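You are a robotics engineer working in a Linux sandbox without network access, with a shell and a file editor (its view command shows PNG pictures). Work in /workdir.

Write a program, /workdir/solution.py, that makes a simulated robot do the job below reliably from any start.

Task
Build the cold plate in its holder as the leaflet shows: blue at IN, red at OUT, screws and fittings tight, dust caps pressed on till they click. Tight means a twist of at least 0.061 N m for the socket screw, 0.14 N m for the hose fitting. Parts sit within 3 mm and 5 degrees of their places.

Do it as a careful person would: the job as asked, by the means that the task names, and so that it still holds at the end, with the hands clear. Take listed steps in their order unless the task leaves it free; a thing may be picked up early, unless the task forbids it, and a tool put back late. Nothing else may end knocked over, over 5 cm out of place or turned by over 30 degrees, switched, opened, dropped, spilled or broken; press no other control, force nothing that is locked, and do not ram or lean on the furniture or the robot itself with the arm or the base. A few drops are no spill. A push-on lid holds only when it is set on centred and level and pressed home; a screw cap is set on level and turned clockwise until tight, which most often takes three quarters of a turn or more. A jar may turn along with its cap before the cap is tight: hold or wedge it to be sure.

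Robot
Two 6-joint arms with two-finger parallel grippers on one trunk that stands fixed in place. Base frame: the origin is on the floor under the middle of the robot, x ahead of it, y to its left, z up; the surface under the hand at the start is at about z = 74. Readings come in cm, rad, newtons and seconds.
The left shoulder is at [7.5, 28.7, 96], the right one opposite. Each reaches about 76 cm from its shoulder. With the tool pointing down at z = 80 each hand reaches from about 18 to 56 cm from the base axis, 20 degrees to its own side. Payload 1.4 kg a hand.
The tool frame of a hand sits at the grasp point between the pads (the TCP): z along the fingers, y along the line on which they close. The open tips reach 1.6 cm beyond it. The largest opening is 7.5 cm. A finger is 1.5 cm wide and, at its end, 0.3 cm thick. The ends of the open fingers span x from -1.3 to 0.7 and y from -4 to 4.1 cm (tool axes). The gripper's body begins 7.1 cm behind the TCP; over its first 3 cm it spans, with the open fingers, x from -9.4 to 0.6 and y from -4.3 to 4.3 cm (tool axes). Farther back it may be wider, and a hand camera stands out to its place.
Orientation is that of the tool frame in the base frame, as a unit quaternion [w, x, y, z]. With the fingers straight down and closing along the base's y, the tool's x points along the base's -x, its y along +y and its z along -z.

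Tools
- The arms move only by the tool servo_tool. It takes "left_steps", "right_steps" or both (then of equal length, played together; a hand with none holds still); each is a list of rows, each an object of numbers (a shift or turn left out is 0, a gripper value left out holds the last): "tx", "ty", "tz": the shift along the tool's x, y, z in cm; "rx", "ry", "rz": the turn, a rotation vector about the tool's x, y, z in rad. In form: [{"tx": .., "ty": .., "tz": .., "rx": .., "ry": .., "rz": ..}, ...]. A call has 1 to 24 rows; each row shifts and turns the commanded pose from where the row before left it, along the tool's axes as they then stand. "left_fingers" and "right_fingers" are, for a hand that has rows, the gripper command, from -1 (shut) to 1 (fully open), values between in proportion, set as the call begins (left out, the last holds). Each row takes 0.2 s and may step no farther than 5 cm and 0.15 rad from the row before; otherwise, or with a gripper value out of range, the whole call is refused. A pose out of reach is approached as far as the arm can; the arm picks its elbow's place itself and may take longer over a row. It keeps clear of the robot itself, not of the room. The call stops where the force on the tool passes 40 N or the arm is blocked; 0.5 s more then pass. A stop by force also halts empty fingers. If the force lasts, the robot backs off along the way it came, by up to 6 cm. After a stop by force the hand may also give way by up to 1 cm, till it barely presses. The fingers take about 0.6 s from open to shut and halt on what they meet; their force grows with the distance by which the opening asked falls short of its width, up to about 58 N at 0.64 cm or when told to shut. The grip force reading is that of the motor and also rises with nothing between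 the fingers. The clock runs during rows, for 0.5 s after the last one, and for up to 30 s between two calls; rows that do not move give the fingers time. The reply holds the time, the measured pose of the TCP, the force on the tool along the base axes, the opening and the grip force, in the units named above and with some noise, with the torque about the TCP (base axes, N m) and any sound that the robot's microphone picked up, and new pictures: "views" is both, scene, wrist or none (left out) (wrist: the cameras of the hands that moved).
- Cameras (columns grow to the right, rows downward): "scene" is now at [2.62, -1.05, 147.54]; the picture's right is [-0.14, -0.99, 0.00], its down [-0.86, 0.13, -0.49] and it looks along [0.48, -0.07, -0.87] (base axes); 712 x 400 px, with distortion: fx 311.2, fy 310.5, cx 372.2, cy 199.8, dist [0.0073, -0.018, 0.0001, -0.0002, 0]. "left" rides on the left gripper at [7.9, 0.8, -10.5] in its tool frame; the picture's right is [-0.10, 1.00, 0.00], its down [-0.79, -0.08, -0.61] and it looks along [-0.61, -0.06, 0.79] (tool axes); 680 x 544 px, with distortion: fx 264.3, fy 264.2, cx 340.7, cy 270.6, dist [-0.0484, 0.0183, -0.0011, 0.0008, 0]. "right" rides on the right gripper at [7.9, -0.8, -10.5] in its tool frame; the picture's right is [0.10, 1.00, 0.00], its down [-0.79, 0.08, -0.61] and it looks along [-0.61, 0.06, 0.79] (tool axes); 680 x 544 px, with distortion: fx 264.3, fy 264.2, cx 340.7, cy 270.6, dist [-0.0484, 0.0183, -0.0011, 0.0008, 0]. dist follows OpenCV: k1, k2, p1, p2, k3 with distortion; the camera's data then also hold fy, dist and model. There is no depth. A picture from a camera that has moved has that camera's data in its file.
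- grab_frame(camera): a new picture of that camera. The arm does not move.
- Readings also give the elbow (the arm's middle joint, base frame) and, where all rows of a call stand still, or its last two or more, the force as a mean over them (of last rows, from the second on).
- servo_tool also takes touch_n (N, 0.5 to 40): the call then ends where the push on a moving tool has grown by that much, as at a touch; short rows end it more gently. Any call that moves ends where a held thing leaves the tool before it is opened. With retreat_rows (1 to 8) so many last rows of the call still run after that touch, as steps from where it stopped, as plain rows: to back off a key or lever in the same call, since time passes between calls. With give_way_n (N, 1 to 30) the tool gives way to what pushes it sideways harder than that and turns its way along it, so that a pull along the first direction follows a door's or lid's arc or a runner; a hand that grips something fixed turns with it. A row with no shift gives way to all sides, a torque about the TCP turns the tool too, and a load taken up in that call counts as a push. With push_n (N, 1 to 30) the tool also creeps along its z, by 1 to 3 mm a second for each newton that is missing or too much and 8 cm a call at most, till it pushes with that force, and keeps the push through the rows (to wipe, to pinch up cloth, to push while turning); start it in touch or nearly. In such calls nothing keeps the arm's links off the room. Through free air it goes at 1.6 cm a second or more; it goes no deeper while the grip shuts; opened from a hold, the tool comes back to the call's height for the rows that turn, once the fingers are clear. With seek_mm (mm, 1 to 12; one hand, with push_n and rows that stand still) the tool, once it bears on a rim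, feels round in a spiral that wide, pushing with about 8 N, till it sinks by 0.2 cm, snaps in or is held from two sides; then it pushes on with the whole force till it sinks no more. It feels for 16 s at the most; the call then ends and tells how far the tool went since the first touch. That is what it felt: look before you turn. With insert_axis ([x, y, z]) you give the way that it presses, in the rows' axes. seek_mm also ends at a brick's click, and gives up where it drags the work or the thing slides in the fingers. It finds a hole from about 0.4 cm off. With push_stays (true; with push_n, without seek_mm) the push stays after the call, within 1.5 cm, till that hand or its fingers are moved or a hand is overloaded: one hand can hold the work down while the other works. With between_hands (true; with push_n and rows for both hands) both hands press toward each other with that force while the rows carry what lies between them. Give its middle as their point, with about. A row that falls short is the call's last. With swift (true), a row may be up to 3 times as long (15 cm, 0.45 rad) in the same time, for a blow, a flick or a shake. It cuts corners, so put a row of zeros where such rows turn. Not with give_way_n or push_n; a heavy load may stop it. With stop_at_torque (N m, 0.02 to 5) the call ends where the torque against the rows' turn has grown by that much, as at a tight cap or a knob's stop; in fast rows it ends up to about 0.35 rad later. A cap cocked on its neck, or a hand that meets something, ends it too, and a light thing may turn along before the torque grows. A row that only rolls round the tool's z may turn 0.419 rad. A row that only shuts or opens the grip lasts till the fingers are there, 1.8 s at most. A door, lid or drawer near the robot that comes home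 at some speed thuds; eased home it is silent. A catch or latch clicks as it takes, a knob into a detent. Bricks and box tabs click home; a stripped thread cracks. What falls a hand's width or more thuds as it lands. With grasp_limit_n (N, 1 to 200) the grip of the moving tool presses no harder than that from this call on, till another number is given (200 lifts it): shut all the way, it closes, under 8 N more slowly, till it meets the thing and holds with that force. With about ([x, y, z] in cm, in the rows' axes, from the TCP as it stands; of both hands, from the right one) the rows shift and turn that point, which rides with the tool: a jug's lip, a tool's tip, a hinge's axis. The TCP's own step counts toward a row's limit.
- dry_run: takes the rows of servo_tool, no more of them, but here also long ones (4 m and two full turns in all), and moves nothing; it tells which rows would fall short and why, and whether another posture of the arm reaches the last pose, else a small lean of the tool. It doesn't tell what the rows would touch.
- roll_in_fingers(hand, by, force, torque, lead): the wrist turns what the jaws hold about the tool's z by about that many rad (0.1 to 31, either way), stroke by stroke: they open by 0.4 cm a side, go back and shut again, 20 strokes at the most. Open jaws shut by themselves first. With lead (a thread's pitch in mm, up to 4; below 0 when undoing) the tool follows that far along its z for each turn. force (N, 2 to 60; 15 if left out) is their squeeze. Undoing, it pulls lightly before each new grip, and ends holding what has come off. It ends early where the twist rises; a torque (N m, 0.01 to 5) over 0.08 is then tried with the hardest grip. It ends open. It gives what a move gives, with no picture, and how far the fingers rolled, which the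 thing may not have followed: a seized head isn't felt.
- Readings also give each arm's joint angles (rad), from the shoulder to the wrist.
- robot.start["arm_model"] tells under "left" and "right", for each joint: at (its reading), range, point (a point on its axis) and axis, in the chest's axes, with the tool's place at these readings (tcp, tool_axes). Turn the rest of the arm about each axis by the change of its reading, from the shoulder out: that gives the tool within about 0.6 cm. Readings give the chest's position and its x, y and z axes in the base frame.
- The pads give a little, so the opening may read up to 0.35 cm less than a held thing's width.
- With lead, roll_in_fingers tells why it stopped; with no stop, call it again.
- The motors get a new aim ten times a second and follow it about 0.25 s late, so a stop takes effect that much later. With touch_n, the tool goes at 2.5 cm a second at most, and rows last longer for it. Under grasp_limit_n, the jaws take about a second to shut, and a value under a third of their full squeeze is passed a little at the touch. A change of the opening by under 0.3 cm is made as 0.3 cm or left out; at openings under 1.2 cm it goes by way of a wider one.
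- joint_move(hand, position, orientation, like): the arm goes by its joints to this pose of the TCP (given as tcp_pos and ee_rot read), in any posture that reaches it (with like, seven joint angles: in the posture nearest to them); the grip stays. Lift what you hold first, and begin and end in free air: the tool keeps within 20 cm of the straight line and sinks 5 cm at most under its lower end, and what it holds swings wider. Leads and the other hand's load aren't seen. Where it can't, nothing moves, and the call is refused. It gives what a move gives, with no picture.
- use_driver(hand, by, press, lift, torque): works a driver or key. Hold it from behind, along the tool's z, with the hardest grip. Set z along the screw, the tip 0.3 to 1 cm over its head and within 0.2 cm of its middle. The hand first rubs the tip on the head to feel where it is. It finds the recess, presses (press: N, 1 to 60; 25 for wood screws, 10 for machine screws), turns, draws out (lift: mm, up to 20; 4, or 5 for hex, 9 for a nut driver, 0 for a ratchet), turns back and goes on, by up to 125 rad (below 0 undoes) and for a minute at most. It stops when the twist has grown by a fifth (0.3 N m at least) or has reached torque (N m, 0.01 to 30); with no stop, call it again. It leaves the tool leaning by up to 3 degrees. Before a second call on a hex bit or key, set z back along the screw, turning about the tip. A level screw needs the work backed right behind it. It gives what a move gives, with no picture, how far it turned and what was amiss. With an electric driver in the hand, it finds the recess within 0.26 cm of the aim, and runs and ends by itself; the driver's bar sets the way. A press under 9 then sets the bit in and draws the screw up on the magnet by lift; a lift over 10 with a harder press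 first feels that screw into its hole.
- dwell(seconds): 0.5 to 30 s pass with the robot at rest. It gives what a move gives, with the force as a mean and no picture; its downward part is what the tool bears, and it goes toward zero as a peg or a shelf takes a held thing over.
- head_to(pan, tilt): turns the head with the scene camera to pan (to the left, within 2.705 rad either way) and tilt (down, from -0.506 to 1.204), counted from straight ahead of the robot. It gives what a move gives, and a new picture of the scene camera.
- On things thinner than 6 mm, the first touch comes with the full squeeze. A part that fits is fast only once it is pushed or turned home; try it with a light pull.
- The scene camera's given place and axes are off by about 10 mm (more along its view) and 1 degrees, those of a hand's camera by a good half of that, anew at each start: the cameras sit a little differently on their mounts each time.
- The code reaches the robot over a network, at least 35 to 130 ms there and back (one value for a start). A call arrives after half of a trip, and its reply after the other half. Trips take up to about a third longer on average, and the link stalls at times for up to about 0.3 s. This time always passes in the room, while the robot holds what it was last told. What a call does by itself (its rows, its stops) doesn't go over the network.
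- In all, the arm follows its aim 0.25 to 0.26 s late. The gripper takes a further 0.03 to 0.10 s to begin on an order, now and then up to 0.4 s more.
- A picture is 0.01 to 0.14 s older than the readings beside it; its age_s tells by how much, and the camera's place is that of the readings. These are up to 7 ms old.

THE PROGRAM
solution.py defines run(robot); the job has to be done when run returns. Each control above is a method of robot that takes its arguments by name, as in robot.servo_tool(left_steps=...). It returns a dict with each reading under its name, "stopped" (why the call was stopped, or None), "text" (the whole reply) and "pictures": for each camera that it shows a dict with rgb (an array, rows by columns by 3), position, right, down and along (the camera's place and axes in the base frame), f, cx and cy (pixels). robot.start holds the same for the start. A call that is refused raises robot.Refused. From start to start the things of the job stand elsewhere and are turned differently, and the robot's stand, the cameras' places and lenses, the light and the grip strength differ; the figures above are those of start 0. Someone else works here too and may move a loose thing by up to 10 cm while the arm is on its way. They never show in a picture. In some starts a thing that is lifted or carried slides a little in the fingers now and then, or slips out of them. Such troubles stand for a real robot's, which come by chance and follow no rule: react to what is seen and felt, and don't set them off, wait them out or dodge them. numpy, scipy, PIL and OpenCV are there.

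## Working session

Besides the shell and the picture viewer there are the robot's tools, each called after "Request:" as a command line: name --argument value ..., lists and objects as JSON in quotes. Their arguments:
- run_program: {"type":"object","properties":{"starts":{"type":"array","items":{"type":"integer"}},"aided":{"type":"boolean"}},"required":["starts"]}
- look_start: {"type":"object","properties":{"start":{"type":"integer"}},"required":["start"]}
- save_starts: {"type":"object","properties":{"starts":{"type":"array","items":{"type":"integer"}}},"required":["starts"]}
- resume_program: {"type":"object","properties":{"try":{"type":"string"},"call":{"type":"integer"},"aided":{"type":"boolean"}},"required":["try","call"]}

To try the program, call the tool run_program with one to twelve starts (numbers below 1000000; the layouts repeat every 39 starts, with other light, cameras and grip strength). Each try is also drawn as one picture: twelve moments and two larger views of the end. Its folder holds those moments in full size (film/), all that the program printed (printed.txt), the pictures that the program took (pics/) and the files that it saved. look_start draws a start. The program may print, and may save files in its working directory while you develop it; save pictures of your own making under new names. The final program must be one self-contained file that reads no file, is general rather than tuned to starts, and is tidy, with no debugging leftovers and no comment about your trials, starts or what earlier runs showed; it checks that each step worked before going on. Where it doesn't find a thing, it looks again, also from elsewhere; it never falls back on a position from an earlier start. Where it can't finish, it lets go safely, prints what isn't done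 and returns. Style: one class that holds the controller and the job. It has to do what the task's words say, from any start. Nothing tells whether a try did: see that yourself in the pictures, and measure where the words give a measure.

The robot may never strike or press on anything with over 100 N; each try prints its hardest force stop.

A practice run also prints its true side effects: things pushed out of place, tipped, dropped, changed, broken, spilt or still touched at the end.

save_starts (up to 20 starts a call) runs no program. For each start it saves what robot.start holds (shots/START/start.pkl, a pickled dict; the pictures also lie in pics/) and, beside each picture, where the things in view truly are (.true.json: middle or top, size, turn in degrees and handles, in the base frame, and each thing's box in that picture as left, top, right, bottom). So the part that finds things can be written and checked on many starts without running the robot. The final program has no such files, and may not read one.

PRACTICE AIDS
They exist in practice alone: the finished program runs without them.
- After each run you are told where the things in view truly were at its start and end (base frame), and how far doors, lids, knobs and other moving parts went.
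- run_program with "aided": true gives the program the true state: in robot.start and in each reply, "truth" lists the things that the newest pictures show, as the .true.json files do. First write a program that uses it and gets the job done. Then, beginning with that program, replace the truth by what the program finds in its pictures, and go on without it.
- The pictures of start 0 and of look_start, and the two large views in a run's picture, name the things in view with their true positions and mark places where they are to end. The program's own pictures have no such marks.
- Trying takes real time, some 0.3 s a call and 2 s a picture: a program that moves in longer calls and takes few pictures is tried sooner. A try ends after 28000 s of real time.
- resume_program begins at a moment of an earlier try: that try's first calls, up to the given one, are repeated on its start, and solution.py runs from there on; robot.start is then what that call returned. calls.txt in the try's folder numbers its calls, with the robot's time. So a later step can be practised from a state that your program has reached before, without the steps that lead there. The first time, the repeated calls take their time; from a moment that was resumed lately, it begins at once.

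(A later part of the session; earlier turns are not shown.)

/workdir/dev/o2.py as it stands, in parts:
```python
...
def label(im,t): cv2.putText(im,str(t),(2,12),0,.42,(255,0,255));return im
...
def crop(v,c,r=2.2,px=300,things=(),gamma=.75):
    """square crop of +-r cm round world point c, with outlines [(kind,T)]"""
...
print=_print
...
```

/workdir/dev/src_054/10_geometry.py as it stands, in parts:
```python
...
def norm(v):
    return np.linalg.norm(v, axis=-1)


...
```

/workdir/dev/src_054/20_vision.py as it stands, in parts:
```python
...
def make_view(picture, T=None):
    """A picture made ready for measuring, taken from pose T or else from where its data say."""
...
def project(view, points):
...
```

Request:
run_program --starts '[299,300,301,302,303,304,305,306,307,308,309,310]' --aided false

```text
start 299: the program ran to its end; ended at 2429 s after 1143 calls; force stops 0; side effects: none; picture: runs/054_start299/film.png
truly, at the start (base frame, cm): copper base plate middle [44.3, 24.7, 74.9], turned -99.0 degrees; skived fin insert middle [20.0, 24.7, 74.6], turned -118.0 degrees; skived fin insert middle [29.1, 7.7, 74.6], turned -42.0 degrees; fibre gasket middle [26.5, 21.0, 75.8], turned -90.0 degrees; manifold block middle [33.1, 35.2, 74.8], turned 138.0 degrees; socket screw middle [28.8, -4.0, 74.3], turned -49.0 degrees; socket screw middle [26.8, 2.6, 74.3], turned 156.0 degrees; socket screw middle [21.7, -25.0, 74.3], turned -127.0 degrees; socket screw middle [29.4, -20.9, 74.3], turned -119.0 degrees; hose fitting middle [44.3, -14.1, 75.1], turned 77.0 degrees; dust cap middle [41.5, -8.8, 74.7], turned -75.0 degrees; hose fitting middle [39.4, -14.0, 75.1], turned 66.0 degrees; dust cap middle [43.8, -24.3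, 74.7], turned 176.0 degrees; hex driver middle [35.1, -29.1, 80.9], turned -90.0 degrees; fansink leaflet middle [60.6, -20.0, 87.3], turned 90.0 degrees
truly, at the end (base frame, cm): copper base plate middle [38.5, 3.0, 75.7], turned 90.0 degrees; fibre gasket middle [38.5, 3.0, 75.7], turned -90.0 degrees; manifold block middle [38.5, 3.0, 76.6], turned -90.0 degrees; socket screw middle [36.5, -1.8, 76.5], turned 154.0 degrees; socket screw middle [40.5, 7.8, 76.5], turned 143.0 degrees; socket screw middle [36.5, 7.8, 76.5], turned -175.0 degrees; hose fitting middle [38.5, 5.4, 78.5], turned 59.0 degrees; dust cap middle [38.5, 5.4, 79.5], turned 60.0 degrees; hose fitting middle [38.5, 0.6, 78.5], turned -164.0 degrees; dust cap middle [38.5, 0.6, 79.5], turned 120.0 degrees; hex driver middle [35.1, -29.1, 80.9], turned -90.0 degrees; cold plate leaflet middle [62.0, 31.5, 87.3], turned -94.0 degrees
Mishap: the left arm has no free way to [38.8  4.  83.9]

start 300: the program ran to its end; ended at 2310 s after 1147 calls; force stops 0; side effects: none; picture: runs/054_start300/film.png
truly, at the start (base frame, cm): copper base plate middle [57.0, 30.6, 74.9], turned -87.0 degrees; skived fin insert middle [38.1, 43.0, 74.6], turned -132.0 degrees; skived fin insert middle [55.6, 3.8, 74.6], turned 131.0 degrees; fibre gasket middle [36.5, 31.0, 75.8], turned -90.0 degrees; manifold block middle [49.4, 48.8, 74.8], turned -103.0 degrees; socket screw middle [38.5, -2.8, 74.3], turned -155.0 degrees; socket screw middle [35.5, -3.5, 75.7], turned -90.0 degrees; socket screw middle [44.8, -13.5, 74.3], turned 71.0 degrees; socket screw middle [33.5, -16.2, 74.3], turned 163.0 degrees; hose fitting middle [50.6, -2.3, 75.1], turned 37.0 degrees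; dust cap middle [57.3, 12.5, 74.7], turned 45.0 degrees; hose fitting middle [49.3, -13.0, 75.1], turned 4.0 degrees; dust cap middle [48.5, -7.4, 74.7], turned 121.0 degrees; hex driver middle [45.1, -19.1, 80.9], turned -90.0 degrees
truly, at the end (base frame, cm): copper base plate middle [48.5, 13.0, 75.7], turned -90.0 degrees; fibre gasket middle [48.6, 13.0, 75.7], turned 90.0 degrees; manifold block middle [48.5, 13.0, 76.6], turned -90.0 degrees; socket screw middle [50.5, 17.8, 76.5], turned 178.0 degrees; socket screw middle [46.5, 17.8, 76.5], turned -122.0 degrees; socket screw middle [50.5, 8.2, 76.5], turned -131.0 degrees; hose fitting middle [48.5, 15.4, 78.5], turned 102.0 degrees; dust cap middle [48.5, 15.4, 79.5], turned 124.0 degrees; hose fitting middle [48.5, 10.6, 78.5], turned 150.0 degrees; dust cap middle [48.5, 10.6, 79.5], turned -152.0 degrees; hex driver middle [45.1, -19.1, 80.9], turned -90.0 degrees
Mishap: the red fitting has slipped out of the fingers

start 301: the program ran to its end; ended at 2721 s after 1429 calls; force stops 0; side effects: none; picture: runs/054_start301/film.png
truly, at the start (base frame, cm): copper base plate middle [52.7, 25.5, 74.9], turned -89.0 degrees; skived fin insert middle [46.3, 31.9, 74.6], turned -102.0 degrees; skived fin insert middle [41.9, 5.2, 74.6], turned -114.0 degrees; fibre gasket middle [41.5, 21.0, 75.8], turned -90.0 degrees; manifold block middle [62.6, 25.7, 74.8], turned -77.0 degrees; socket screw middle [36.0, -4.2, 74.3], turned -105.0 degrees; socket screw middle [43.2, -11.3, 74.3], turned 55.0 degrees; socket screw middle [43.1, -13.9, 74.3], turned -146.0 degrees; socket screw middle [35.7, -20.7, 74.3], turned -159.0 degrees; hose fitting middle [52.3, -12.2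, 75.1], turned 32.0 degrees; dust cap middle [61.6, -11.1, 74.7], turned -145.0 degrees; hose fitting middle [55.9, -18.0, 75.1], turned 38.0 degrees; dust cap middle [44.2, -27.8, 74.7], turned -87.0 degrees; hex driver middle [50.1, -29.1, 80.9], turned -90.0 degrees
truly, at the end (base frame, cm): copper base plate middle [53.5, 3.0, 75.7], turned -90.0 degrees; fibre gasket middle [53.5, 3.0, 75.7], turned -90.0 degrees; manifold block middle [53.5, 3.0, 76.6], turned -90.0 degrees; socket screw middle [55.5, -1.8, 76.5], turned -8.0 degrees; socket screw middle [51.5, -1.8, 76.5], turned -157.0 degrees; socket screw middle [51.5, 7.8, 76.5], turned -121.0 degrees; socket screw middle [55.5, 7.8, 76.5], turned -150.0 degrees; hose fitting middle [53.5, 5.4, 78.5], turned -155.0 degrees; dust cap middle [53.5, 5.4, 79.5], turned -74.0 degrees; hose fitting middle [53.5, 0.6, 78.5], turned 74.0 degrees; dust cap middle [53.5, 0.6, 79.5], turned -90.0 degrees; hex driver middle [50.1, -29.1, 80.9], turned -90.0 degrees
Mishap: the fingers have missed the screw
Mishap: the fingers have missed the screw
Mishap: the left hand is held off its aim
Mishap: the fingers have missed the red fitting

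start 302: the program ran to its end; ended at 2914 s after 1391 calls; force stops 0; side effects: none; picture: runs/054_start302/film.png
truly, at the start (base frame, cm): copper base plate middle [40.3, 16.2, 74.9], turned 87.0 degrees; skived fin insert middle [49.6, 16.9, 74.6], turned -6.0 degrees; skived fin insert middle [31.0, 3.9, 74.6], turned 131.0 degrees; fibre gasket middle [31.5, 16.0, 75.8], turned -90.0 degrees; manifold block middle [43.9, 30.4, 74.8], turned -122.0 degrees; socket screw middle [29.7, -2.5, 74.3], turned 66.0 degrees; socket screw middle [29.1, -12.8, 74.6], turned 133.0 degrees; socket screw middle [30.5, -21.5, 75.7], turned -90.0 degrees; socket screw middle [44.8, -31.0, 74.3], turned -135.0 degrees; hose fitting middle [44.8, -7.9, 75.9], turned -48.0 degrees; dust cap middle [47.6, -24.2, 74.7], turned 47.0 degrees; hose fitting middle [48.8, -12.4, 75.1], turned -176.0 degrees; dust cap middle [45.2, -18.0, 74.7], turned -82.0 degrees; hex driver middle [40.1, -34.1, 80.9], turned -90.0 degrees; fansink leaflet middle [65.6, -25.0, 87.3], turned 90.0 degrees; cold plate leaflet middle [68.7, 24.4, 87.3], turned -97.0 degrees
truly, at the end (base frame, cm): copper base plate middle [43.5, -2.0, 75.7], turned 90.0 degrees; fibre gasket middle [43.5, -1.9, 75.7], turned -90.0 degrees; manifold block middle [43.5, -1.9, 76.6], turned -90.0 degrees; socket screw middle [41.5, 2.8, 76.5], turned 84.0 degrees; socket screw middle [45.5, 2.8, 76.5], turned 171.0 degrees; socket screw middle [41.5, -6.8, 76.5], turned -145.0 degrees; socket screw middle [45.5, -6.8, 76.5], turned -117.0 degrees; hose fitting middle [43.5, 0.5, 78.5], turned -145.0 degrees; dust cap middle [43.5, 0.5, 79.5], turned -121.0 degrees; hose fitting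 middle [43.5, -4.3, 78.5], turned -92.0 degrees; dust cap middle [43.5, -4.3, 79.5], turned -151.0 degrees; hex driver middle [40.1, -34.1, 80.9], turned -90.0 degrees
Mishap: the manifold does not line up with its seat
Mishap: the left hand is held off its aim

start 303: the program ran to its end; ended at 2810 s after 1404 calls; force stops 0; side effects: none; picture: runs/054_start303/film.png
truly, at the start (base frame, cm): copper base plate middle [50.6, 25.6, 74.9], turned 117.0 degrees; skived fin insert middle [41.7, -2.8, 74.6], turned 3.0 degrees; skived fin insert middle [31.2, -13.0, 74.6], turned 44.0 degrees; fibre gasket middle [36.5, 26.0, 75.8], turned -90.0 degrees; manifold block middle [51.3, 43.5, 74.8], turned -112.0 degrees; socket screw middle [40.2, -9.3, 74.3], turned 169.0 degrees; socket screw middle [35.5, -8.5, 75.7], turned -90.0 degrees; socket screw middle [48.2, -3.9, 74.3], turned -149.0 degrees; socket screw middle [30.5, -22.1, 74.3], turned -147.0 degrees; hose fitting middle [35.2, 4.7, 75.1], turned -41.0 degrees; dust cap middle [56.5, 0.7, 74.7], turned 52.0 degrees; hose fitting middle [50.6, -11.4, 75.1], turned 68.0 degrees; dust cap middle [49.6, -20.4, 74.7], turned -79.0 degrees; hex driver middle [45.1, -24.1, 80.9], turned -90.0 degrees; cold plate leaflet middle [76.0, 33.2, 87.3], turned -93.0 degrees
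truly, at the end (base frame, cm): copper base plate middle [48.5, 8.0, 75.7], turned 90.0 degrees; fibre gasket middle [48.5, 8.0, 75.7], turned -90.0 degrees; manifold block middle [48.5, 8.0, 76.6], turned -90.0 degrees; socket screw middle [50.5, 3.2, 76.5], turned -18.0 degrees; socket screw middle [50.5, 12.8, 76.5], turned -106.0 degrees; socket screw middle [46.5, 3.2, 76.5], turned 170.0 degrees; socket screw middle [46.5, 12.8, 76.5], turned 33.0 degrees; hose fitting middle [48.5, 10.4, 78.5], turned 129.0 degrees; dust cap middle [48.5, 10.4, 79.5], turned 31.0 degrees; hose fitting middle [48.5, 5.6, 78.5], turned 105.0 degrees; dust cap middle [48.5, 5.6, 79.5], turned -92.0 degrees; hex driver middle [45.1, -24.1, 80.9], turned -90.0 degrees
Mishap: the fin has slipped out of the fingers
Mishap: the screw does not go into its seat
Mishap: the blue fitting has slipped out of the fingers
Mishap: the red fitting has slipped out of the fingers
Mishap: the blue cap does not go into its seat

start 304: the program ran to its end; ended at 2523 s after 1230 calls; force stops 0; side effects: none; picture: runs/054_start304/film.png
truly, at the start (base frame, cm): copper base plate middle [48.9, 18.1, 74.9], turned 145.0 degrees; skived fin insert middle [32.3, 7.7, 74.6], turned 39.0 degrees; skived fin insert middle [57.4, -2.5, 74.6], turned 89.0 degrees; fibre gasket middle [36.5, 21.0, 75.8], turned -90.0 degrees; manifold block middle [49.4, 36.9, 74.8], turned -117.0 degrees; socket screw middle [48.8, -11.3, 74.3], turned -131.0 degrees; socket screw middle [37.7, -13.5, 74.3], turned 170.0 degrees; socket screw middle [29.9, -11.0, 74.3], turned 156.0 degrees; socket screw middle [31.0, -26.1, 74.3], turned -145.0 degrees; hose fitting middle [43.5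, -8.2, 75.0], turned 50.0 degrees; dust cap middle [56.7, -16.1, 74.7], turned 23.0 degrees; hose fitting middle [49.1, -16.5, 75.1], turned -116.0 degrees; dust cap middle [50.2, -22.2, 74.7], turned 143.0 degrees; hex driver middle [45.1, -29.1, 80.9], turned -90.0 degrees
truly, at the end (base frame, cm): copper base plate middle [48.5, 3.0, 75.7], turned 90.0 degrees; fibre gasket middle [48.5, 3.0, 75.7], turned -90.0 degrees; manifold block middle [48.5, 3.0, 76.6], turned -90.0 degrees; socket screw middle [50.5, -1.8, 76.5], turned 169.0 degrees; socket screw middle [50.5, 7.8, 76.5], turned -149.0 degrees; socket screw middle [46.5, -1.8, 76.5], turned -95.0 degrees; socket screw middle [46.5, 7.8, 76.5], turned 164.0 degrees; hose fitting middle [48.5, 5.4, 78.5], turned 146.0 degrees; dust cap middle [48.5, 5.4, 79.5], turned 149.0 degrees; hose fitting middle [48.5, 0.6, 78.5], turned -150.0 degrees; dust cap middle [48.5, 0.6, 79.5], turned -141.0 degrees; hex driver middle [45.1, -29.1, 80.9], turned -90.0 degrees

start 305: the program ran to its end; ended at 11847 s after 4247 calls; force stops 0; side effects: none; picture: runs/054_start305/film.png
truly, at the start (base frame, cm): copper base plate middle [44.7, 24.7, 74.9], turned -63.0 degrees; skived fin insert middle [27.8, 1.6, 74.6], turned 136.0 degrees; skived fin insert middle [55.9, 5.8, 74.6], turned 65.0 degrees; fibre gasket middle [31.5, 21.0, 75.8], turned -90.0 degrees; manifold block middle [39.2, 39.4, 74.8], turned -95.0 degrees; socket screw middle [34.0, -2.4, 74.3], turned -100.0 degrees; socket screw middle [34.6, -6.6, 74.3], turned -117.0 degrees; socket screw middle [41.6, -8.2, 74.3], turned 166.0 degrees; socket screw middle [25.7, -18.0, 74.3], turned 140.0 degrees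; hose fitting middle [33.9, 4.5, 75.1], turned 121.0 degrees; dust cap middle [48.0, -9.5, 74.7], turned 170.0 degrees; hose fitting middle [47.5, -14.5, 75.1], turned 140.0 degrees; dust cap middle [48.3, -20.1, 74.7], turned 53.0 degrees; hex driver middle [40.1, -29.1, 80.9], turned -90.0 degrees; cold plate leaflet middle [71.3, 24.0, 87.3], turned -89.0 degrees
truly, at the end (base frame, cm): copper base plate middle [43.5, 3.0, 75.7], turned -90.0 degrees; fibre gasket middle [43.5, 3.0, 75.7], turned -90.0 degrees; manifold block middle [43.5, 3.0, 76.6], turned -91.0 degrees; socket screw middle [45.5, -1.8, 76.9], turned 130.0 degrees; socket screw middle [45.5, 7.8, 76.9], turned 13.0 degrees; socket screw middle [41.5, 7.8, 76.9], turned 61.0 degrees; socket screw middle [41.5, -1.8, 76.9], turned 131.0 degrees; hose fitting middle [33.9, 4.5, 75.1], turned 121.0 degrees; dust cap middle [48.0, -9.5, 74.7], turned 170.0 degrees; hose fitting middle [47.5, -14.5, 75.1], turned 140.0 degrees; dust cap middle [48.3, -20.1, 74.7], turned 53.0 degrees; hex driver middle [40.1, -29.1, 80.9], turned -90.0 degrees
Mishap: the screw has slipped out of the fingers
Mishap: the screw does not line up with its seat
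Mishap: the screw does not line up with its seat
Mishap: the screw does not line up with its seat
Mishap: the screw does not line up with its seat
Mishap: the screw has slipped out of the fingers
Mishap: the screw is not to be reached
Mishap: the screw is not to be found
Mishap: the screw is not to be found
Mishap: the screw is not to be found
Mishap: the screw is not to be found
Mishap: the screw is not to be found
Mishap: the screw is not to be found
Mishap: the screw is not to be reached
Mishap: the screw is not to be found
Mishap: the screw is not to be found
Mishap: the screw is not to be reached
Mishap: the screw is not to be found
Mishap: the screw is not to be found
Mishap: the screw is not to be reached
Mishap: the screw is not to be reached
Mishap: the screw is not to be found
Mishap: the screw is not to be found
Mishap: the screw is not to be reached
Stopped because the screw could not be mounted. Not done: screws, fittings, dust caps.

start 306: the program ran to its end; ended at 2967 s after 1565 calls; force stops 0; side effects: none; picture: runs/054_start306/film.png
truly, at the start (base frame, cm): copper base plate middle [56.2, 11.0, 74.9], turned 50.0 degrees; skived fin insert middle [61.3, -10.5, 74.6], turned 176.0 degrees; skived fin insert middle [39.6, -13.1, 74.6], turned -44.0 degrees; fibre gasket middle [41.5, 11.0, 75.8], turned -90.0 degrees; manifold block middle [49.1, 28.1, 74.8], turned -148.0 degrees; socket screw middle [45.7, -17.6, 74.3], turned -86.0 degrees; socket screw middle [34.0, -14.8, 74.3], turned 78.0 degrees; socket screw middle [35.9, -25.6, 74.3], turned 43.0 degrees; socket screw middle [54.7, -27.5, 74.3], turned 114.0 degrees; hose fitting middle [55.3, -20.8, 75.1], turned 76.0 degrees; dust cap middle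 [62.2, -18.7, 74.7], turned 146.0 degrees; hose fitting middle [53.3, -34.0, 75.1], turned 141.0 degrees; dust cap middle [60.1, -32.6, 74.7], turned -90.0 degrees; hex driver middle [50.1, -39.1, 80.9], turned -90.0 degrees
truly, at the end (base frame, cm): copper base plate middle [53.5, -7.0, 75.7], turned 90.0 degrees; manifold block middle [53.5, -7.0, 76.6], turned -90.0 degrees; socket screw middle [55.5, -11.8, 76.5], turned -1.0 degrees; socket screw middle [55.5, -2.2, 76.5], turned 144.0 degrees; socket screw middle [51.5, -2.2, 76.5], turned -111.0 degrees; socket screw middle [51.5, -11.8, 76.5], turned -90.0 degrees; hose fitting middle [53.5, -4.6, 78.5], turned -158.0 degrees; dust cap middle [53.5, -4.6, 79.5], turned -149.0 degrees; hose fitting middle [53.5, -9.4, 78.5], turned -57.0 degrees; dust cap middle [53.5, -9.4, 79.5], turned -149.0 degrees; hex driver middle [50.1, -39.1, 80.9], turned -90.0 degrees
Mishap: the gasket does not go into its seat
Mishap: the screw does not come tight
Mishap: the blue cap does not line up with its seat
Mishap: the red cap does not go into its seat

start 307: the program ran to its end; ended at 2584 s after 1245 calls; force stops 0; side effects: none; picture: runs/054_start307/film.png
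truly, at the start (base frame, cm): copper base plate middle [48.5, 17.8, 74.9], turned -112.0 degrees; skived fin insert middle [45.1, -15.4, 74.6], turned -32.0 degrees; skived fin insert middle [26.7, -31.0, 74.6], turned 134.0 degrees; fibre gasket middle [31.5, 16.0, 75.8], turned -90.0 degrees; manifold block middle [32.0, 32.4, 74.8], turned -156.0 degrees; socket screw middle [30.6, -6.6, 74.3], turned -166.0 degrees; socket screw middle [33.7, -3.5, 74.3], turned 160.0 degrees; socket screw middle [24.1, -6.4, 74.3], turned -108.0 degrees; socket screw middle [41.5, -28.4, 74.3], turned 179.0 degrees; hose fitting middle [34.9, -7.9, 75.1], turned 156.0 degrees; dust cap middle [51.1, -14.5, 74.7], turned 165.0 degrees; hose fitting middle [34.8, -26.1, 75.1], turned -37.0 degrees; dust cap middle [51.1, -29.0, 74.7], turned 78.0 degrees; hex driver middle [40.1, -34.1, 80.9], turned -90.0 degrees; fansink leaflet middle [65.6, -25.0, 87.3], turned 90.0 degrees; cold plate leaflet middle [67.5, 24.8, 87.3], turned -82.0 degrees
truly, at the end (base frame, cm): copper base plate middle [43.5, -2.0, 75.7], turned 90.0 degrees; fibre gasket middle [43.5, -2.0, 75.7], turned -90.0 degrees; manifold block middle [43.5, -2.0, 76.6], turned -90.0 degrees; socket screw middle [41.5, -6.8, 76.5], turned -94.0 degrees; socket screw middle [41.5, 2.8, 76.5], turned 152.0 degrees; socket screw middle [45.5, 2.8, 76.5], turned 136.0 degrees; socket screw middle [45.5, -6.8, 76.5], turned -15.0 degrees; hose fitting middle [43.5, 0.4, 78.5], turned 92.0 degrees; dust cap middle [43.5, 0.4, 79.5], turned -152.0 degrees; hose fitting middle [43.5, -4.4, 78.5], turned -165.0 degrees; dust cap middle [43.5, -4.4, 79.5], turned -175.0 degrees; hex driver middle [40.1, -34.1,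 80.9], turned -90.0 degrees
Mishap: the gasket does not go into its seat
Mishap: the right arm has no free way to [ 33.7 -35.4  77.6]
Mishap: the screw does not line up with its seat

start 308: the program ran to its end; ended at 2355 s after 1167 calls; force stops 0; side effects: none; picture: runs/054_start308/film.png
truly, at the start (base frame, cm): copper base plate middle [51.3, 19.0, 74.9], turned 19.0 degrees; skived fin insert middle [46.6, 10.4, 74.6], turned 166.0 degrees; skived fin insert middle [34.1, -3.9, 74.6], turned 131.0 degrees; fibre gasket middle [36.5, 16.0, 75.8], turned -90.0 degrees; manifold block middle [44.5, 38.4, 74.8], turned -156.0 degrees; socket screw middle [36.3, -9.4, 74.3], turned -138.0 degrees; socket screw middle [30.1, -11.1, 74.3], turned -162.0 degrees; socket screw middle [30.5, -19.4, 74.3], turned -31.0 degrees; socket screw middle [38.2, -33.6, 74.3], turned 169.0 degrees; hose fitting middle [43.8, -13.2, 75.0], turned -21.0 degrees; dust cap middle [51.4, -14.0, 74.7], turned 109.0 degrees; hose fitting middle [41.0, -27.8, 75.1], turned 82.0 degrees; dust cap middle [56.3, -9.9, 74.7], turned 55.0 degrees; hex driver middle [45.1, -34.1, 80.9], turned -90.0 degrees
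truly, at the end (base frame, cm): copper base plate middle [48.5, -2.0, 75.7], turned -90.0 degrees; fibre gasket middle [48.5, -2.0, 75.7], turned -90.0 degrees; manifold block middle [48.5, -1.9, 76.6], turned -90.0 degrees; socket screw middle [46.5, 2.8, 76.5], turned 86.0 degrees; socket screw middle [46.5, -6.8, 76.5], turned 135.0 degrees; socket screw middle [50.5, -6.8, 76.5], turned -162.0 degrees; socket screw middle [50.5, 2.8, 76.5], turned 147.0 degrees; hose fitting middle [48.5, 0.5, 78.5], turned 0.0 degrees; dust cap middle [48.5, 0.5, 79.5], turned -168.0 degrees; hose fitting middle [48.5, -4.3, 78.5], turned -168.0 degrees; dust cap middle [48.5, -4.3, 79.5], turned -60.0 degrees; hex driver middle [45.1, -34.1, 80.9], turned -90.0 degrees

start 309: the program ran to its end; ended at 2476 s after 1276 calls; force stops 0; side effects: none; picture: runs/054_start309/film.png
truly, at the start (base frame, cm): copper base plate middle [59.2, 35.4, 74.9], turned 66.0 degrees; skived fin insert middle [45.3, 17.4, 74.6], turned 138.0 degrees; skived fin insert middle [66.0, 5.5, 74.6], turned -21.0 degrees; fibre gasket middle [46.5, 31.0, 75.8], turned -90.0 degrees; manifold block middle [48.8, 54.5, 74.8], turned 171.0 degrees; socket screw middle [45.8, 10.7, 74.3], turned -145.0 degrees; socket screw middle [40.1, 14.0, 74.3], turned 131.0 degrees; socket screw middle [45.5, -6.5, 75.7], turned -90.0 degrees; socket screw middle [49.2, -7.4, 74.3], turned 168.0 degrees; hose fitting middle [51.9, 15.3, 75.1], turned 118.0 degrees; dust cap middle [61.0, 1.2, 74.7], turned 177.0 degrees; hose fitting middle [52.6, 2.0, 75.1], turned 56.0 degrees; dust cap middle [66.8, -1.8, 74.7], turned -11.0 degrees; hex driver middle [55.1, -19.1, 80.9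], turned -90.0 degrees
truly, at the end (base frame, cm): copper base plate middle [58.5, 13.0, 75.7], turned -90.0 degrees; manifold block middle [58.5, 13.0, 76.6], turned -90.0 degrees; socket screw middle [56.5, 8.2, 76.5], turned 151.0 degrees; socket screw middle [60.5, 8.2, 76.5], turned -69.0 degrees; hose fitting middle [58.5, 15.4, 78.5], turned 90.0 degrees; dust cap middle [58.5, 15.4, 79.5], turned 86.0 degrees; hose fitting middle [58.5, 10.6, 78.5], turned -161.0 degrees; dust cap middle [58.5, 10.6, 79.5], turned 105.0 degrees
Mishap: the red fitting has slipped out of the fingers

start 310: the program ran to its end; ended at 2553 s after 1353 calls; force stops 0; side effects: none; picture: runs/054_start310/film.png
truly, at the start (base frame, cm): copper base plate middle [57.9, 20.3, 74.9], turned -100.0 degrees; skived fin insert middle [35.6, -9.1, 74.6], turned -172.0 degrees; skived fin insert middle [48.8, 22.2, 74.6], turned -2.0 degrees; fibre gasket middle [41.5, 21.0, 75.8], turned -90.0 degrees; manifold block middle [50.3, 41.5, 74.8], turned 160.0 degrees; socket screw middle [42.7, 1.4, 74.3], turned -85.0 degrees; socket screw middle [53.0, -10.8, 74.3], turned -105.0 degrees; socket screw middle [35.3, -4.8, 74.3], turned -106.0 degrees; socket screw middle [53.7, -20.6, 74.3], turned -173.0 degrees; hose fitting middle [40.3, -3.7, 75.1], turned -124.0 degrees; dust cap middle [60.8, -8.5, 74.7], turned 93.0 degrees; hose fitting middle [61.3, -20.5, 75.1], turned -8.0 degrees; dust cap middle [57.7, -28.7, 74.7], turned 155.0 degrees; hex driver middle [50.1, -29.1, 80.9], turned -90.0 degrees
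truly, at the end (base frame, cm): copper base plate middle [53.5, 3.0, 75.7], turned 90.0 degrees; fibre gasket middle [53.6, 3.1, 75.7], turned -90.0 degrees; manifold block middle [53.5, 3.1, 76.6], turned -90.0 degrees; socket screw middle [55.5, -1.8, 76.5], turned 146.0 degrees; socket screw middle [51.5, -1.8, 76.5], turned -106.0 degrees; socket screw middle [51.5, 7.8, 76.5], turned -151.0 degrees; socket screw middle [55.5, 7.8, 76.5], turned 74.0 degrees; hose fitting middle [53.5, 5.5, 78.5], turned -151.0 degrees; dust cap middle [53.5, 5.5, 79.5], turned -150.0 degrees; hose fitting middle [53.5, 0.7, 78.5], turned 180.0 degrees; dust cap middle [53.5, 0.7, 79.5], turned -178.0 degrees; hex driver middle [50.1, -29.1, 80.9], turned -90.0 degrees
Mishap: the fin has slipped out of the fingers
```

```bash
cd /workdir; cmp solution.py dev/clean_054.py && echo same; ls runs/054_start305 runs/054_start305/film; ls runs/054_start305/pics | wc -l; ls runs/054_start305/pics | head -5; head -c 1500 runs/054_start305/calls.txt; cat runs/054_start305/printed.txt | head -5
```

```text
same
runs/054_start305:
calls.txt
film
film.png
pics
printed.txt
solution.py

runs/054_start305/film:
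00_0s.png
01_184s.png
02_497s.png
03_1215s.png
04_1887s.png
05_3189s.png
06_3922s.png
07_5361s.png
08_6587s.png
09_9005s.png
10_10505s.png
11_11847s.png
3158
000_left.json
000_left.png
000_right.json
000_right.png
000_scene.json
1 2.2 s servo_tool
2 5.5 s servo_tool
3 6.8 s head_to
4 12.3 s servo_tool
5 12.4 s grab_frame
6 14.4 s servo_tool
7 14.5 s grab_frame
8 17.4 s servo_tool
9 17.5 s grab_frame
10 20.3 s servo_tool
11 20.4 s grab_frame
12 22.6 s servo_tool
13 22.7 s grab_frame
14 25.3 s servo_tool
15 25.4 s grab_frame
16 28.2 s servo_tool
17 28.2 s grab_frame
18 30.4 s servo_tool
19 30.5 s grab_frame
20 35.0 s servo_tool
21 40.1 s servo_tool
22 40.2 s grab_frame
23 41.7 s servo_tool
24 41.8 s grab_frame
25 44.1 s servo_tool
26 44.1 s grab_frame
27 49.7 s servo_tool
28 49.8 s grab_frame
29 52.0 s servo_tool
30 52.1 s grab_frame
31 54.7 s servo_tool
32 54.7 s grab_frame
33 56.8 s servo_tool
34 56.9 s grab_frame
35 58.9 s servo_tool
36 58.9 s grab_frame
37 64.4 s servo_tool
38 67.8 s servo_tool
39 67.9 s grab_frame
40 69.3 s servo_tool
41 69.4 s grab_frame
42 71.2 s servo_tool
43 71.3 s grab_frame
44 72.7 s servo_tool
45 72.8 s grab_frame
46 76.0 s servo_tool
47 80.8 s servo_tool
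48 80.9 s grab_frame
49 82.6 s servo_tool
50 82.6 s grab_frame
51 85.1 s servo_tool
52 85.2 s grab_frame
53 88.0 s servo_tool
54 88.0 s grab_frame
55 93.5 s servo_tool
56 96.0 s servo_tool
57 96.0 s grab_frame
58 98.9 s servo_tool
59 99.0 s grab_frame
60 106.5 s servo_tool
61 106.6 s grab_frame
62 108.1 s servo_tool
63 108.2 s grab_frame
64 116.8 s servo_tool
65 116.8 s grab_frame
66 119.0 s servo_tool
67 119.0 s grab_frame
68 124.7 s servo_tool
69 124.8 s grab_frame
70 128.1 s servo_tool
71 128.2 s grab_frame
72 135.4 s sMishap: the screw has slipped out of the fingers
Mishap: the screw does not line up with its seat
Mishap: the screw does not line up with its seat
Mishap: the screw does not line up with its seat
Mishap: the screw does not line up with its seat
```

View /workdir/runs/054_start305/film.png

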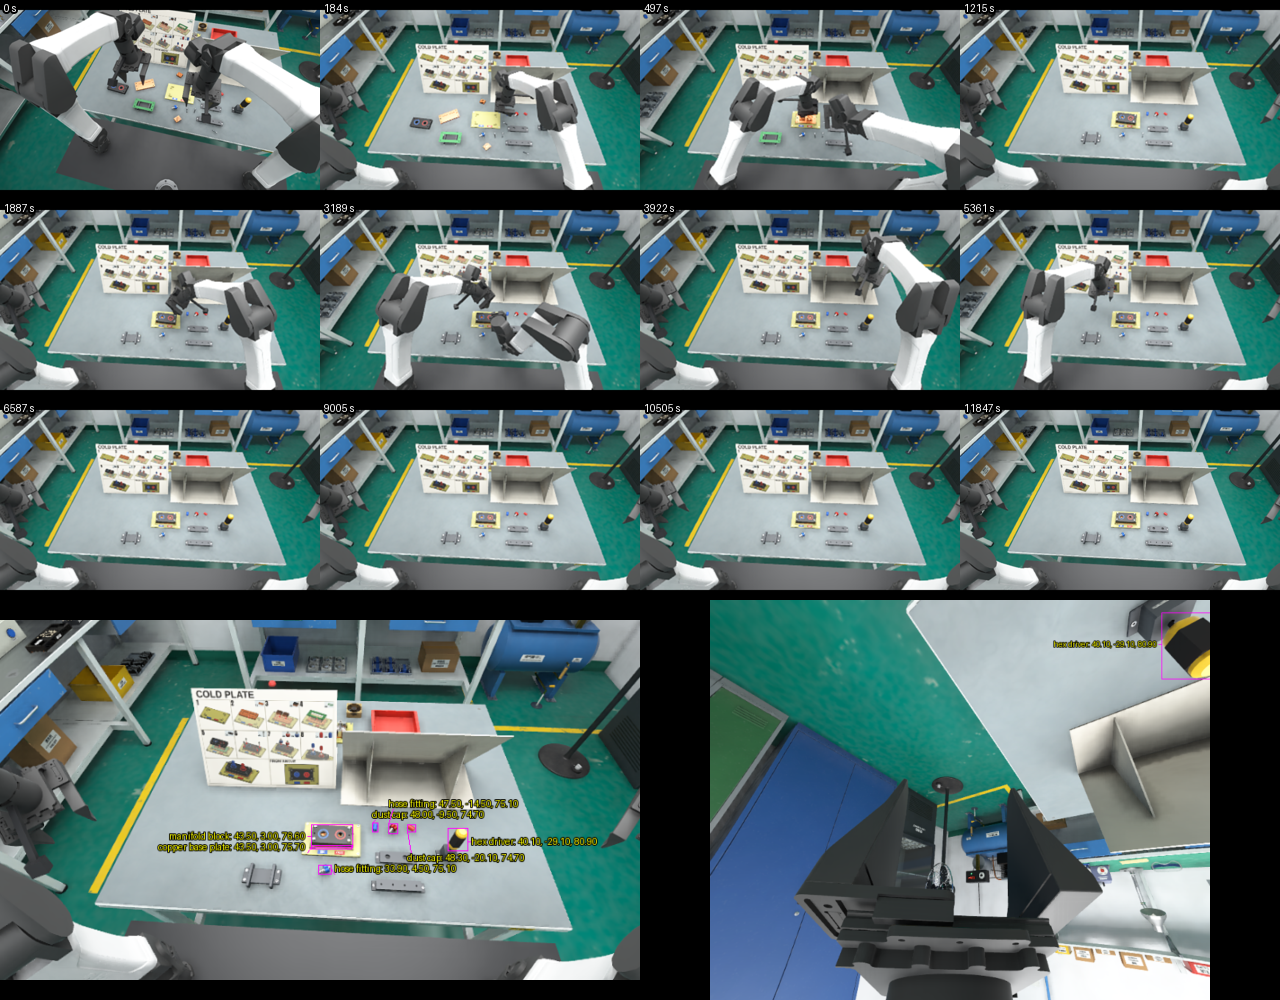

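```bash
cd /workdir; R=runs/054_start305; ls $R/pics | grep png | awk 'NR%60==1' | tr '\n' ' '; echo; cat $R/pics/100_*.json | head -c 900; echo; awk '{print $4}' $R/calls.txt | sort | uniq -c; grep -n -v 'servo_tool$\|grab_frame$' $R/calls.txt | head -20; awk '$4=="grab_frame"{n++; if(n%40==0) print n,$1,$2}' $R/calls.txt | tr '\n' ';'
```

```text
000_left.png 1059_right.png 1207_right.png 1428_left.png 1681_left.png 1848_left.png 1979_left.png 2111_left.png 2253_left.png 2386_left.png 2527_right.png 2659_left.png 2795_left.png 2932_right.png 3072_left.png 3215_left.png 3344_left.png 3485_left.png 3625_left.png 3765_right.png 389_left.png 4036_right.png 4174_right.png 4321_right.png 615_left.png 789_left.png 950_left.png 
{"position": [28.24, 10.89, 89.76], "right": [0.9752, -0.2208, 0.0137], "down": [-0.1764, -0.7386, 0.6506], "along": [-0.1336, -0.6368, -0.7593], "f": 264.3, "cx": 340.7, "cy": 270.6, "fy": 264.2, "dist": [-0.0484, 0.0183, -0.0011, 0.0008, 0], "model": "radial", "age_s": 0.084}
   1575 grab_frame
      1 head_to
     18 joint_move
   2653 servo_tool
3:3 6.8 s head_to
639:639 1312.0 s joint_move
659:659 1357.5 s joint_move
1200:1200 2852.0 s joint_move
1210:1210 2863.3 s joint_move
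1307:1307 3139.7 s joint_move
1317:1317 3153.0 s joint_move
1342:1342 3179.7 s joint_move
1364:1364 3203.1 s joint_move
1374:1374 3214.1 s joint_move
1384:1384 3227.5 s joint_move
1435:1435 3332.7 s joint_move
1449:1449 3352.5 s joint_move
1459:1459 3366.4 s joint_move
1466:1466 3377.7 s joint_move
1476:1476 3390.5 s joint_move
1494:1494 3413.7 s joint_move
1516:1516 3440.2 s joint_move
3707:3707 10120.5 s joint_move
40 89 201.4;80 220 462.2;120 387 724.8;160 534 988.6;200 662 1361.9;240 754 1609.0;280 863 1985.4;320 969 2286.9;360 1064 2514.4;400 1216 2869.1;440 1373 3212.9;480 1587 3575.8;520 1709 3856.9;560 1802 4151.4;600 1898 4458.5;640 1989 4706.1;680 2086 5021.5;720 2184 5347.6;760 2281 5638.9;800 2374 5902.5;840 2469 6211.8;880 2565 6531.5;920 2658 6803.2;960 2753 7126.5;1000 2850 7426.1;1040 2944 7718.2;1080 3041 8020.9;1120 3141 8318.0;1160 3236 8613.2;1200 3332 8886.4;1240 3433 9236.4;1280 3529 9531.4;1320 3625 9842.6;1360 3723 10141.3;1400 3817 10423.8;1440 3915 10792.5;1480 4012 11101.3;1520 4111 11413.3;1560 4210 11724.0;
```

```bash
cd /workdir; cat > dev/cl.py <<'EOF'
# contact sheets of a clean run's pictures
exec(open('/workdir/dev/o2.py').read())
import json
def frames(run):
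    d=f'/workdir/runs/{run}'
    fs=sorted((f for f in glob.glob(d+'/pics/*.png') if 'scene' not in f and not os.path.basename(f).startswith('000')),key=lambda f:int(os.path.basename(f).split('_')[0]))
    calls=[l.split() for l in open(d+'/calls.txt') if 'grab_frame' in l]
    return [(int(c[0]),float(c[1]),f) for c,f in zip(calls,fs)]
def load(f):
    j=json.load(open(f[:-3]+'json'));j['rgb']=cv2.imread(f)[...,::-1];v=make_view(j);v.rgb=j['rgb'];return v
def sheet(run,a,b,c,r=8,px=200,cols=8,step=1,out='/tmp/s.png'):
    ims=[]
    for n,t,f in frames(run):
        if a<=n<=b:
            v=load(f);u=project(v,np.array(c))
            if 30<u[0]<650 and 30<u[1]<510 and norm(v.T[:3,3]-c)<30: ims.append(label(crop(v,np.array(c),r,px).copy(),f'{n}{os.path.basename(f).split("_")[1][0]}'))
    ims=ims[::step];ims+=[np.zeros_like(ims[0])]*(-len(ims)%cols)
    cv2.imwrite(out,np.vstack([np.hstack(ims[k:k+cols]) for k in range(0,len(ims),cols)]));print(len(ims))
EOF
python - <<'EOF'
exec(open('/workdir/dev/cl.py').read())
F=frames('054_start305');print(len(F),F[0],F[200],F[-1])
sheet('054_start305',480,1250,(43.5,3,77),8,190,8,3)
EOF
```

```text
1575 (5, 12.4, '/workdir/runs/054_start305/pics/007_left.png') (664, 1367.0, '/workdir/runs/054_start305/pics/721_left.png') (4244, 11814.1, '/workdir/runs/054_start305/pics/4342_right.png')
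64
```

View /tmp/s.png

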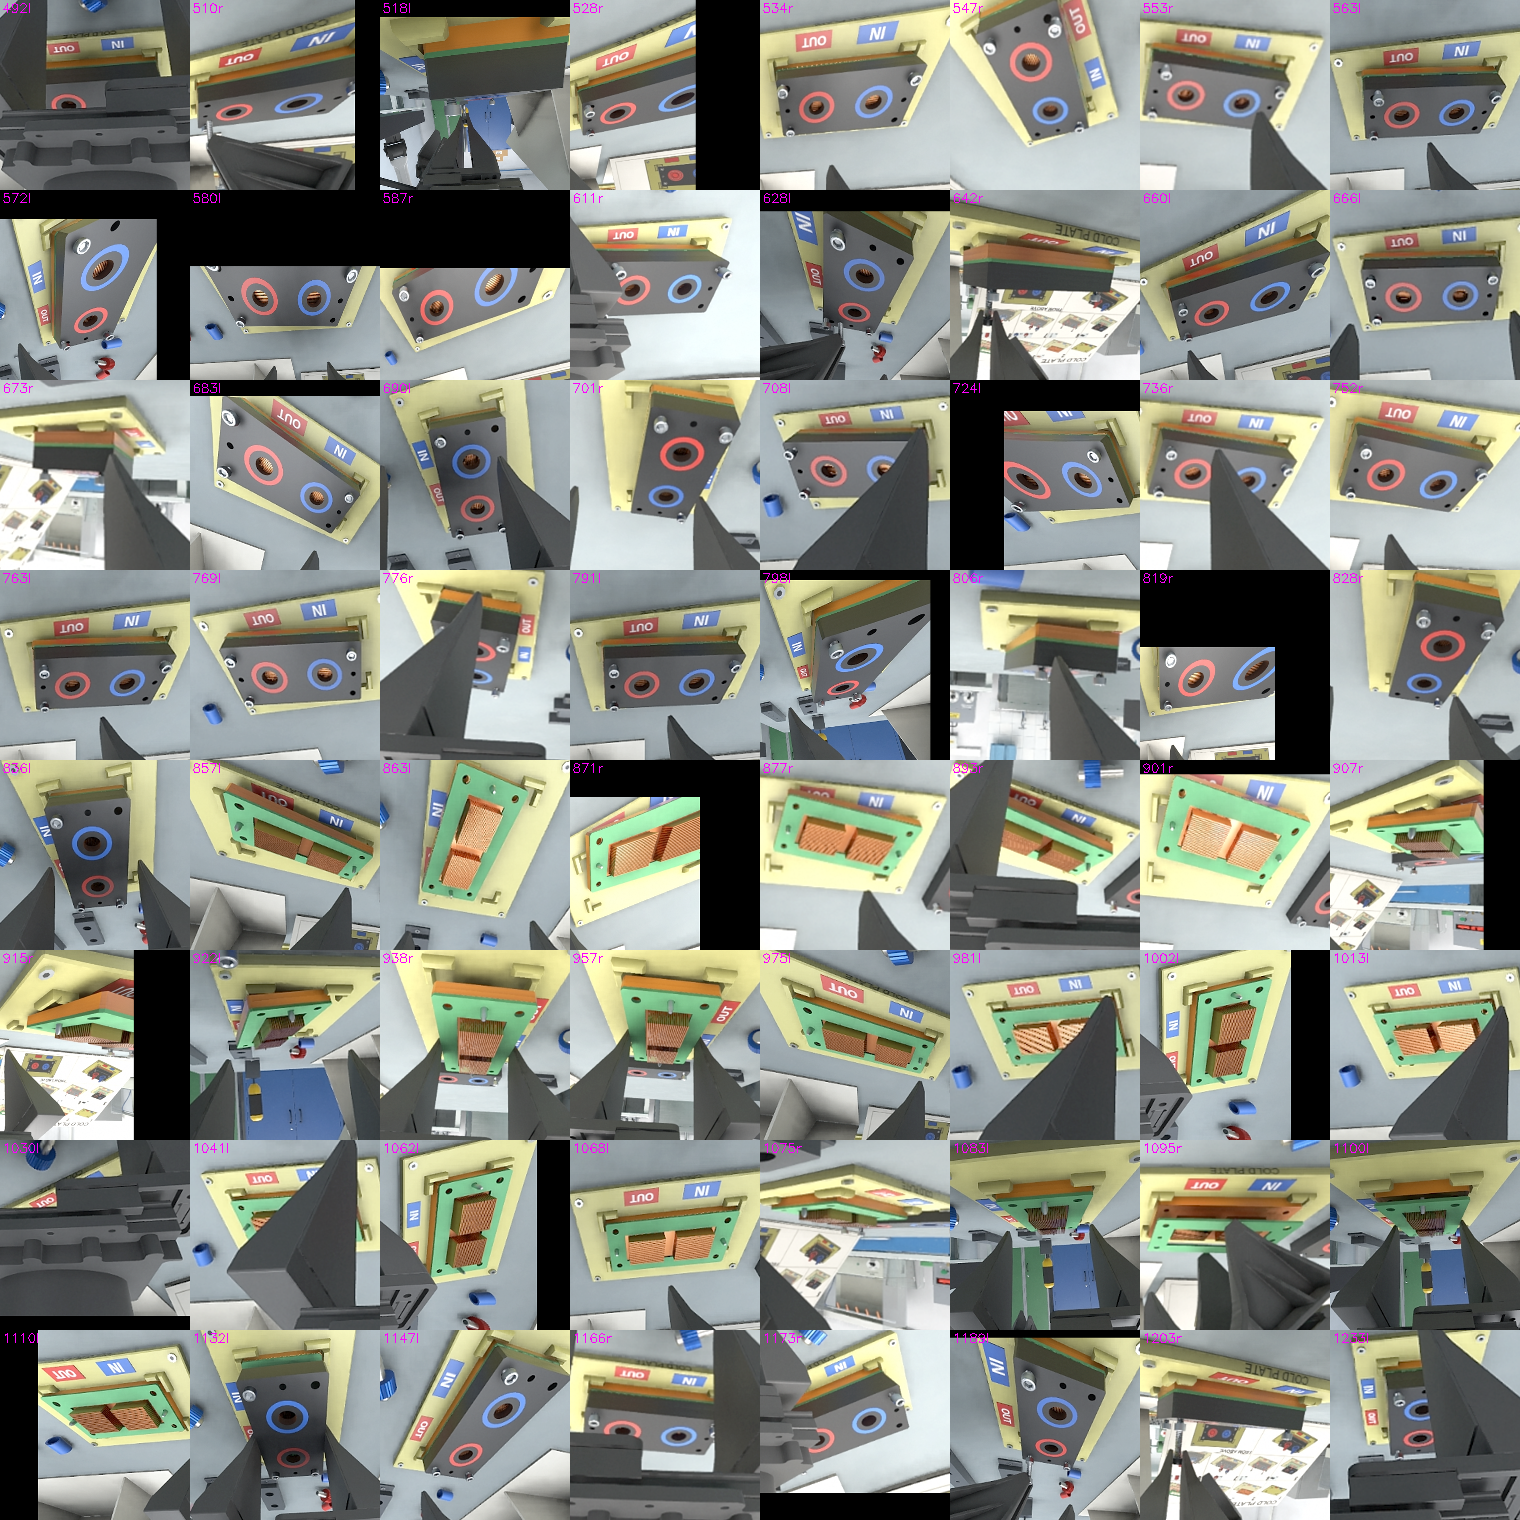

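```bash
cd /workdir; python - <<'EOF'
exec(open('/workdir/dev/cl.py').read())
sheet('054_start305',385,600,(43.5,3,77),7,190,8,1)
print([(n,int(t),os.path.basename(f).split('_')[1][0]) for n,t,f in frames('054_start305') if 385<n<700])
EOF
```

```text
56
[(386, 724, 'r'), (387, 724, 'l'), (391, 729, 'r'), (392, 729, 'l'), (397, 735, 'r'), (398, 735, 'l'), (405, 744, 'r'), (406, 744, 'l'), (411, 750, 'r'), (412, 750, 'l'), (416, 753, 'r'), (417, 754, 'l'), (423, 766, 'r'), (425, 774, 'r'), (429, 791, 'l'), (433, 795, 'l'), (445, 828, 'r'), (446, 828, 'l'), (451, 834, 'r'), (452, 834, 'l'), (455, 837, 'r'), (456, 837, 'l'), (459, 840, 'r'), (460, 840, 'l'), (466, 857, 'l'), (468, 861, 'l'), (471, 872, 'r'), (474, 875, 'r'), (492, 910, 'l'), (494, 915, 'l'), (497, 926, 'l'), (500, 928, 'l'), (510, 951, 'r'), (511, 951, 'l'), (517, 959, 'r'), (518, 959, 'l'), (521, 961, 'r'), (522, 962, 'l'), (528, 973, 'r'), (530, 980, 'r'), (532, 984, 'r'), (534, 988, 'r'), (536, 995, 'r'), (539, 998, 'r'), (547, 1007, 'r'), (549, 1012, 'r'), (551, 1019, 'r'), (553, 1021, 'r'), (556, 1030, 'r'), (558, 1036, 'r'), (561, 1051, 'l'), (563, 1052, 'l'), (566, 1092, 'r'), (568, 1099, 'r'), (572, 1117, 'l'), (574, 1121, 'l'), (576, 1135, 'l'), (578, 1141, 'l'), (580, 1151, 'l'), (582, 1157, 'l'), (585, 1176, 'r'), (587, 1179, 'r'), (589, 1188, 'r'), (591, 1193, 'r'), (593, 1199, 'r'), (595, 1203, 'r'), (598, 1220, 'l'), (600, 1224, 'l'), (604, 1246, 'r'), (606, 1254, 'r'), (608, 1265, 'r'), (611, 1268, 'r'), (621, 1290, 'l'), (622, 1291, 'r'), (628, 1298, 'l'), (629, 1298, 'r'), (641, 1313, 'l'), (642, 1313, 'r'), (655, 1349, 'l'), (657, 1353, 'l'), (660, 1357, 'l'), (662, 1361, 'l'), (664, 1367, 'l'), (666, 1368, 'l'), (668, 1375, 'l'), (670, 1380, 'l'), (673, 1389, 'r'), (675, 1396, 'r'), (678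, 1413, 'l'), (680, 1414, 'l'), (683, 1453, 'l'), (685, 1459, 'l'), (688, 1470, 'l'), (690, 1476, 'l'), (692, 1482, 'l'), (694, 1487, 'l'), (697, 1498, 'r'), (699, 1502, 'r')]
```

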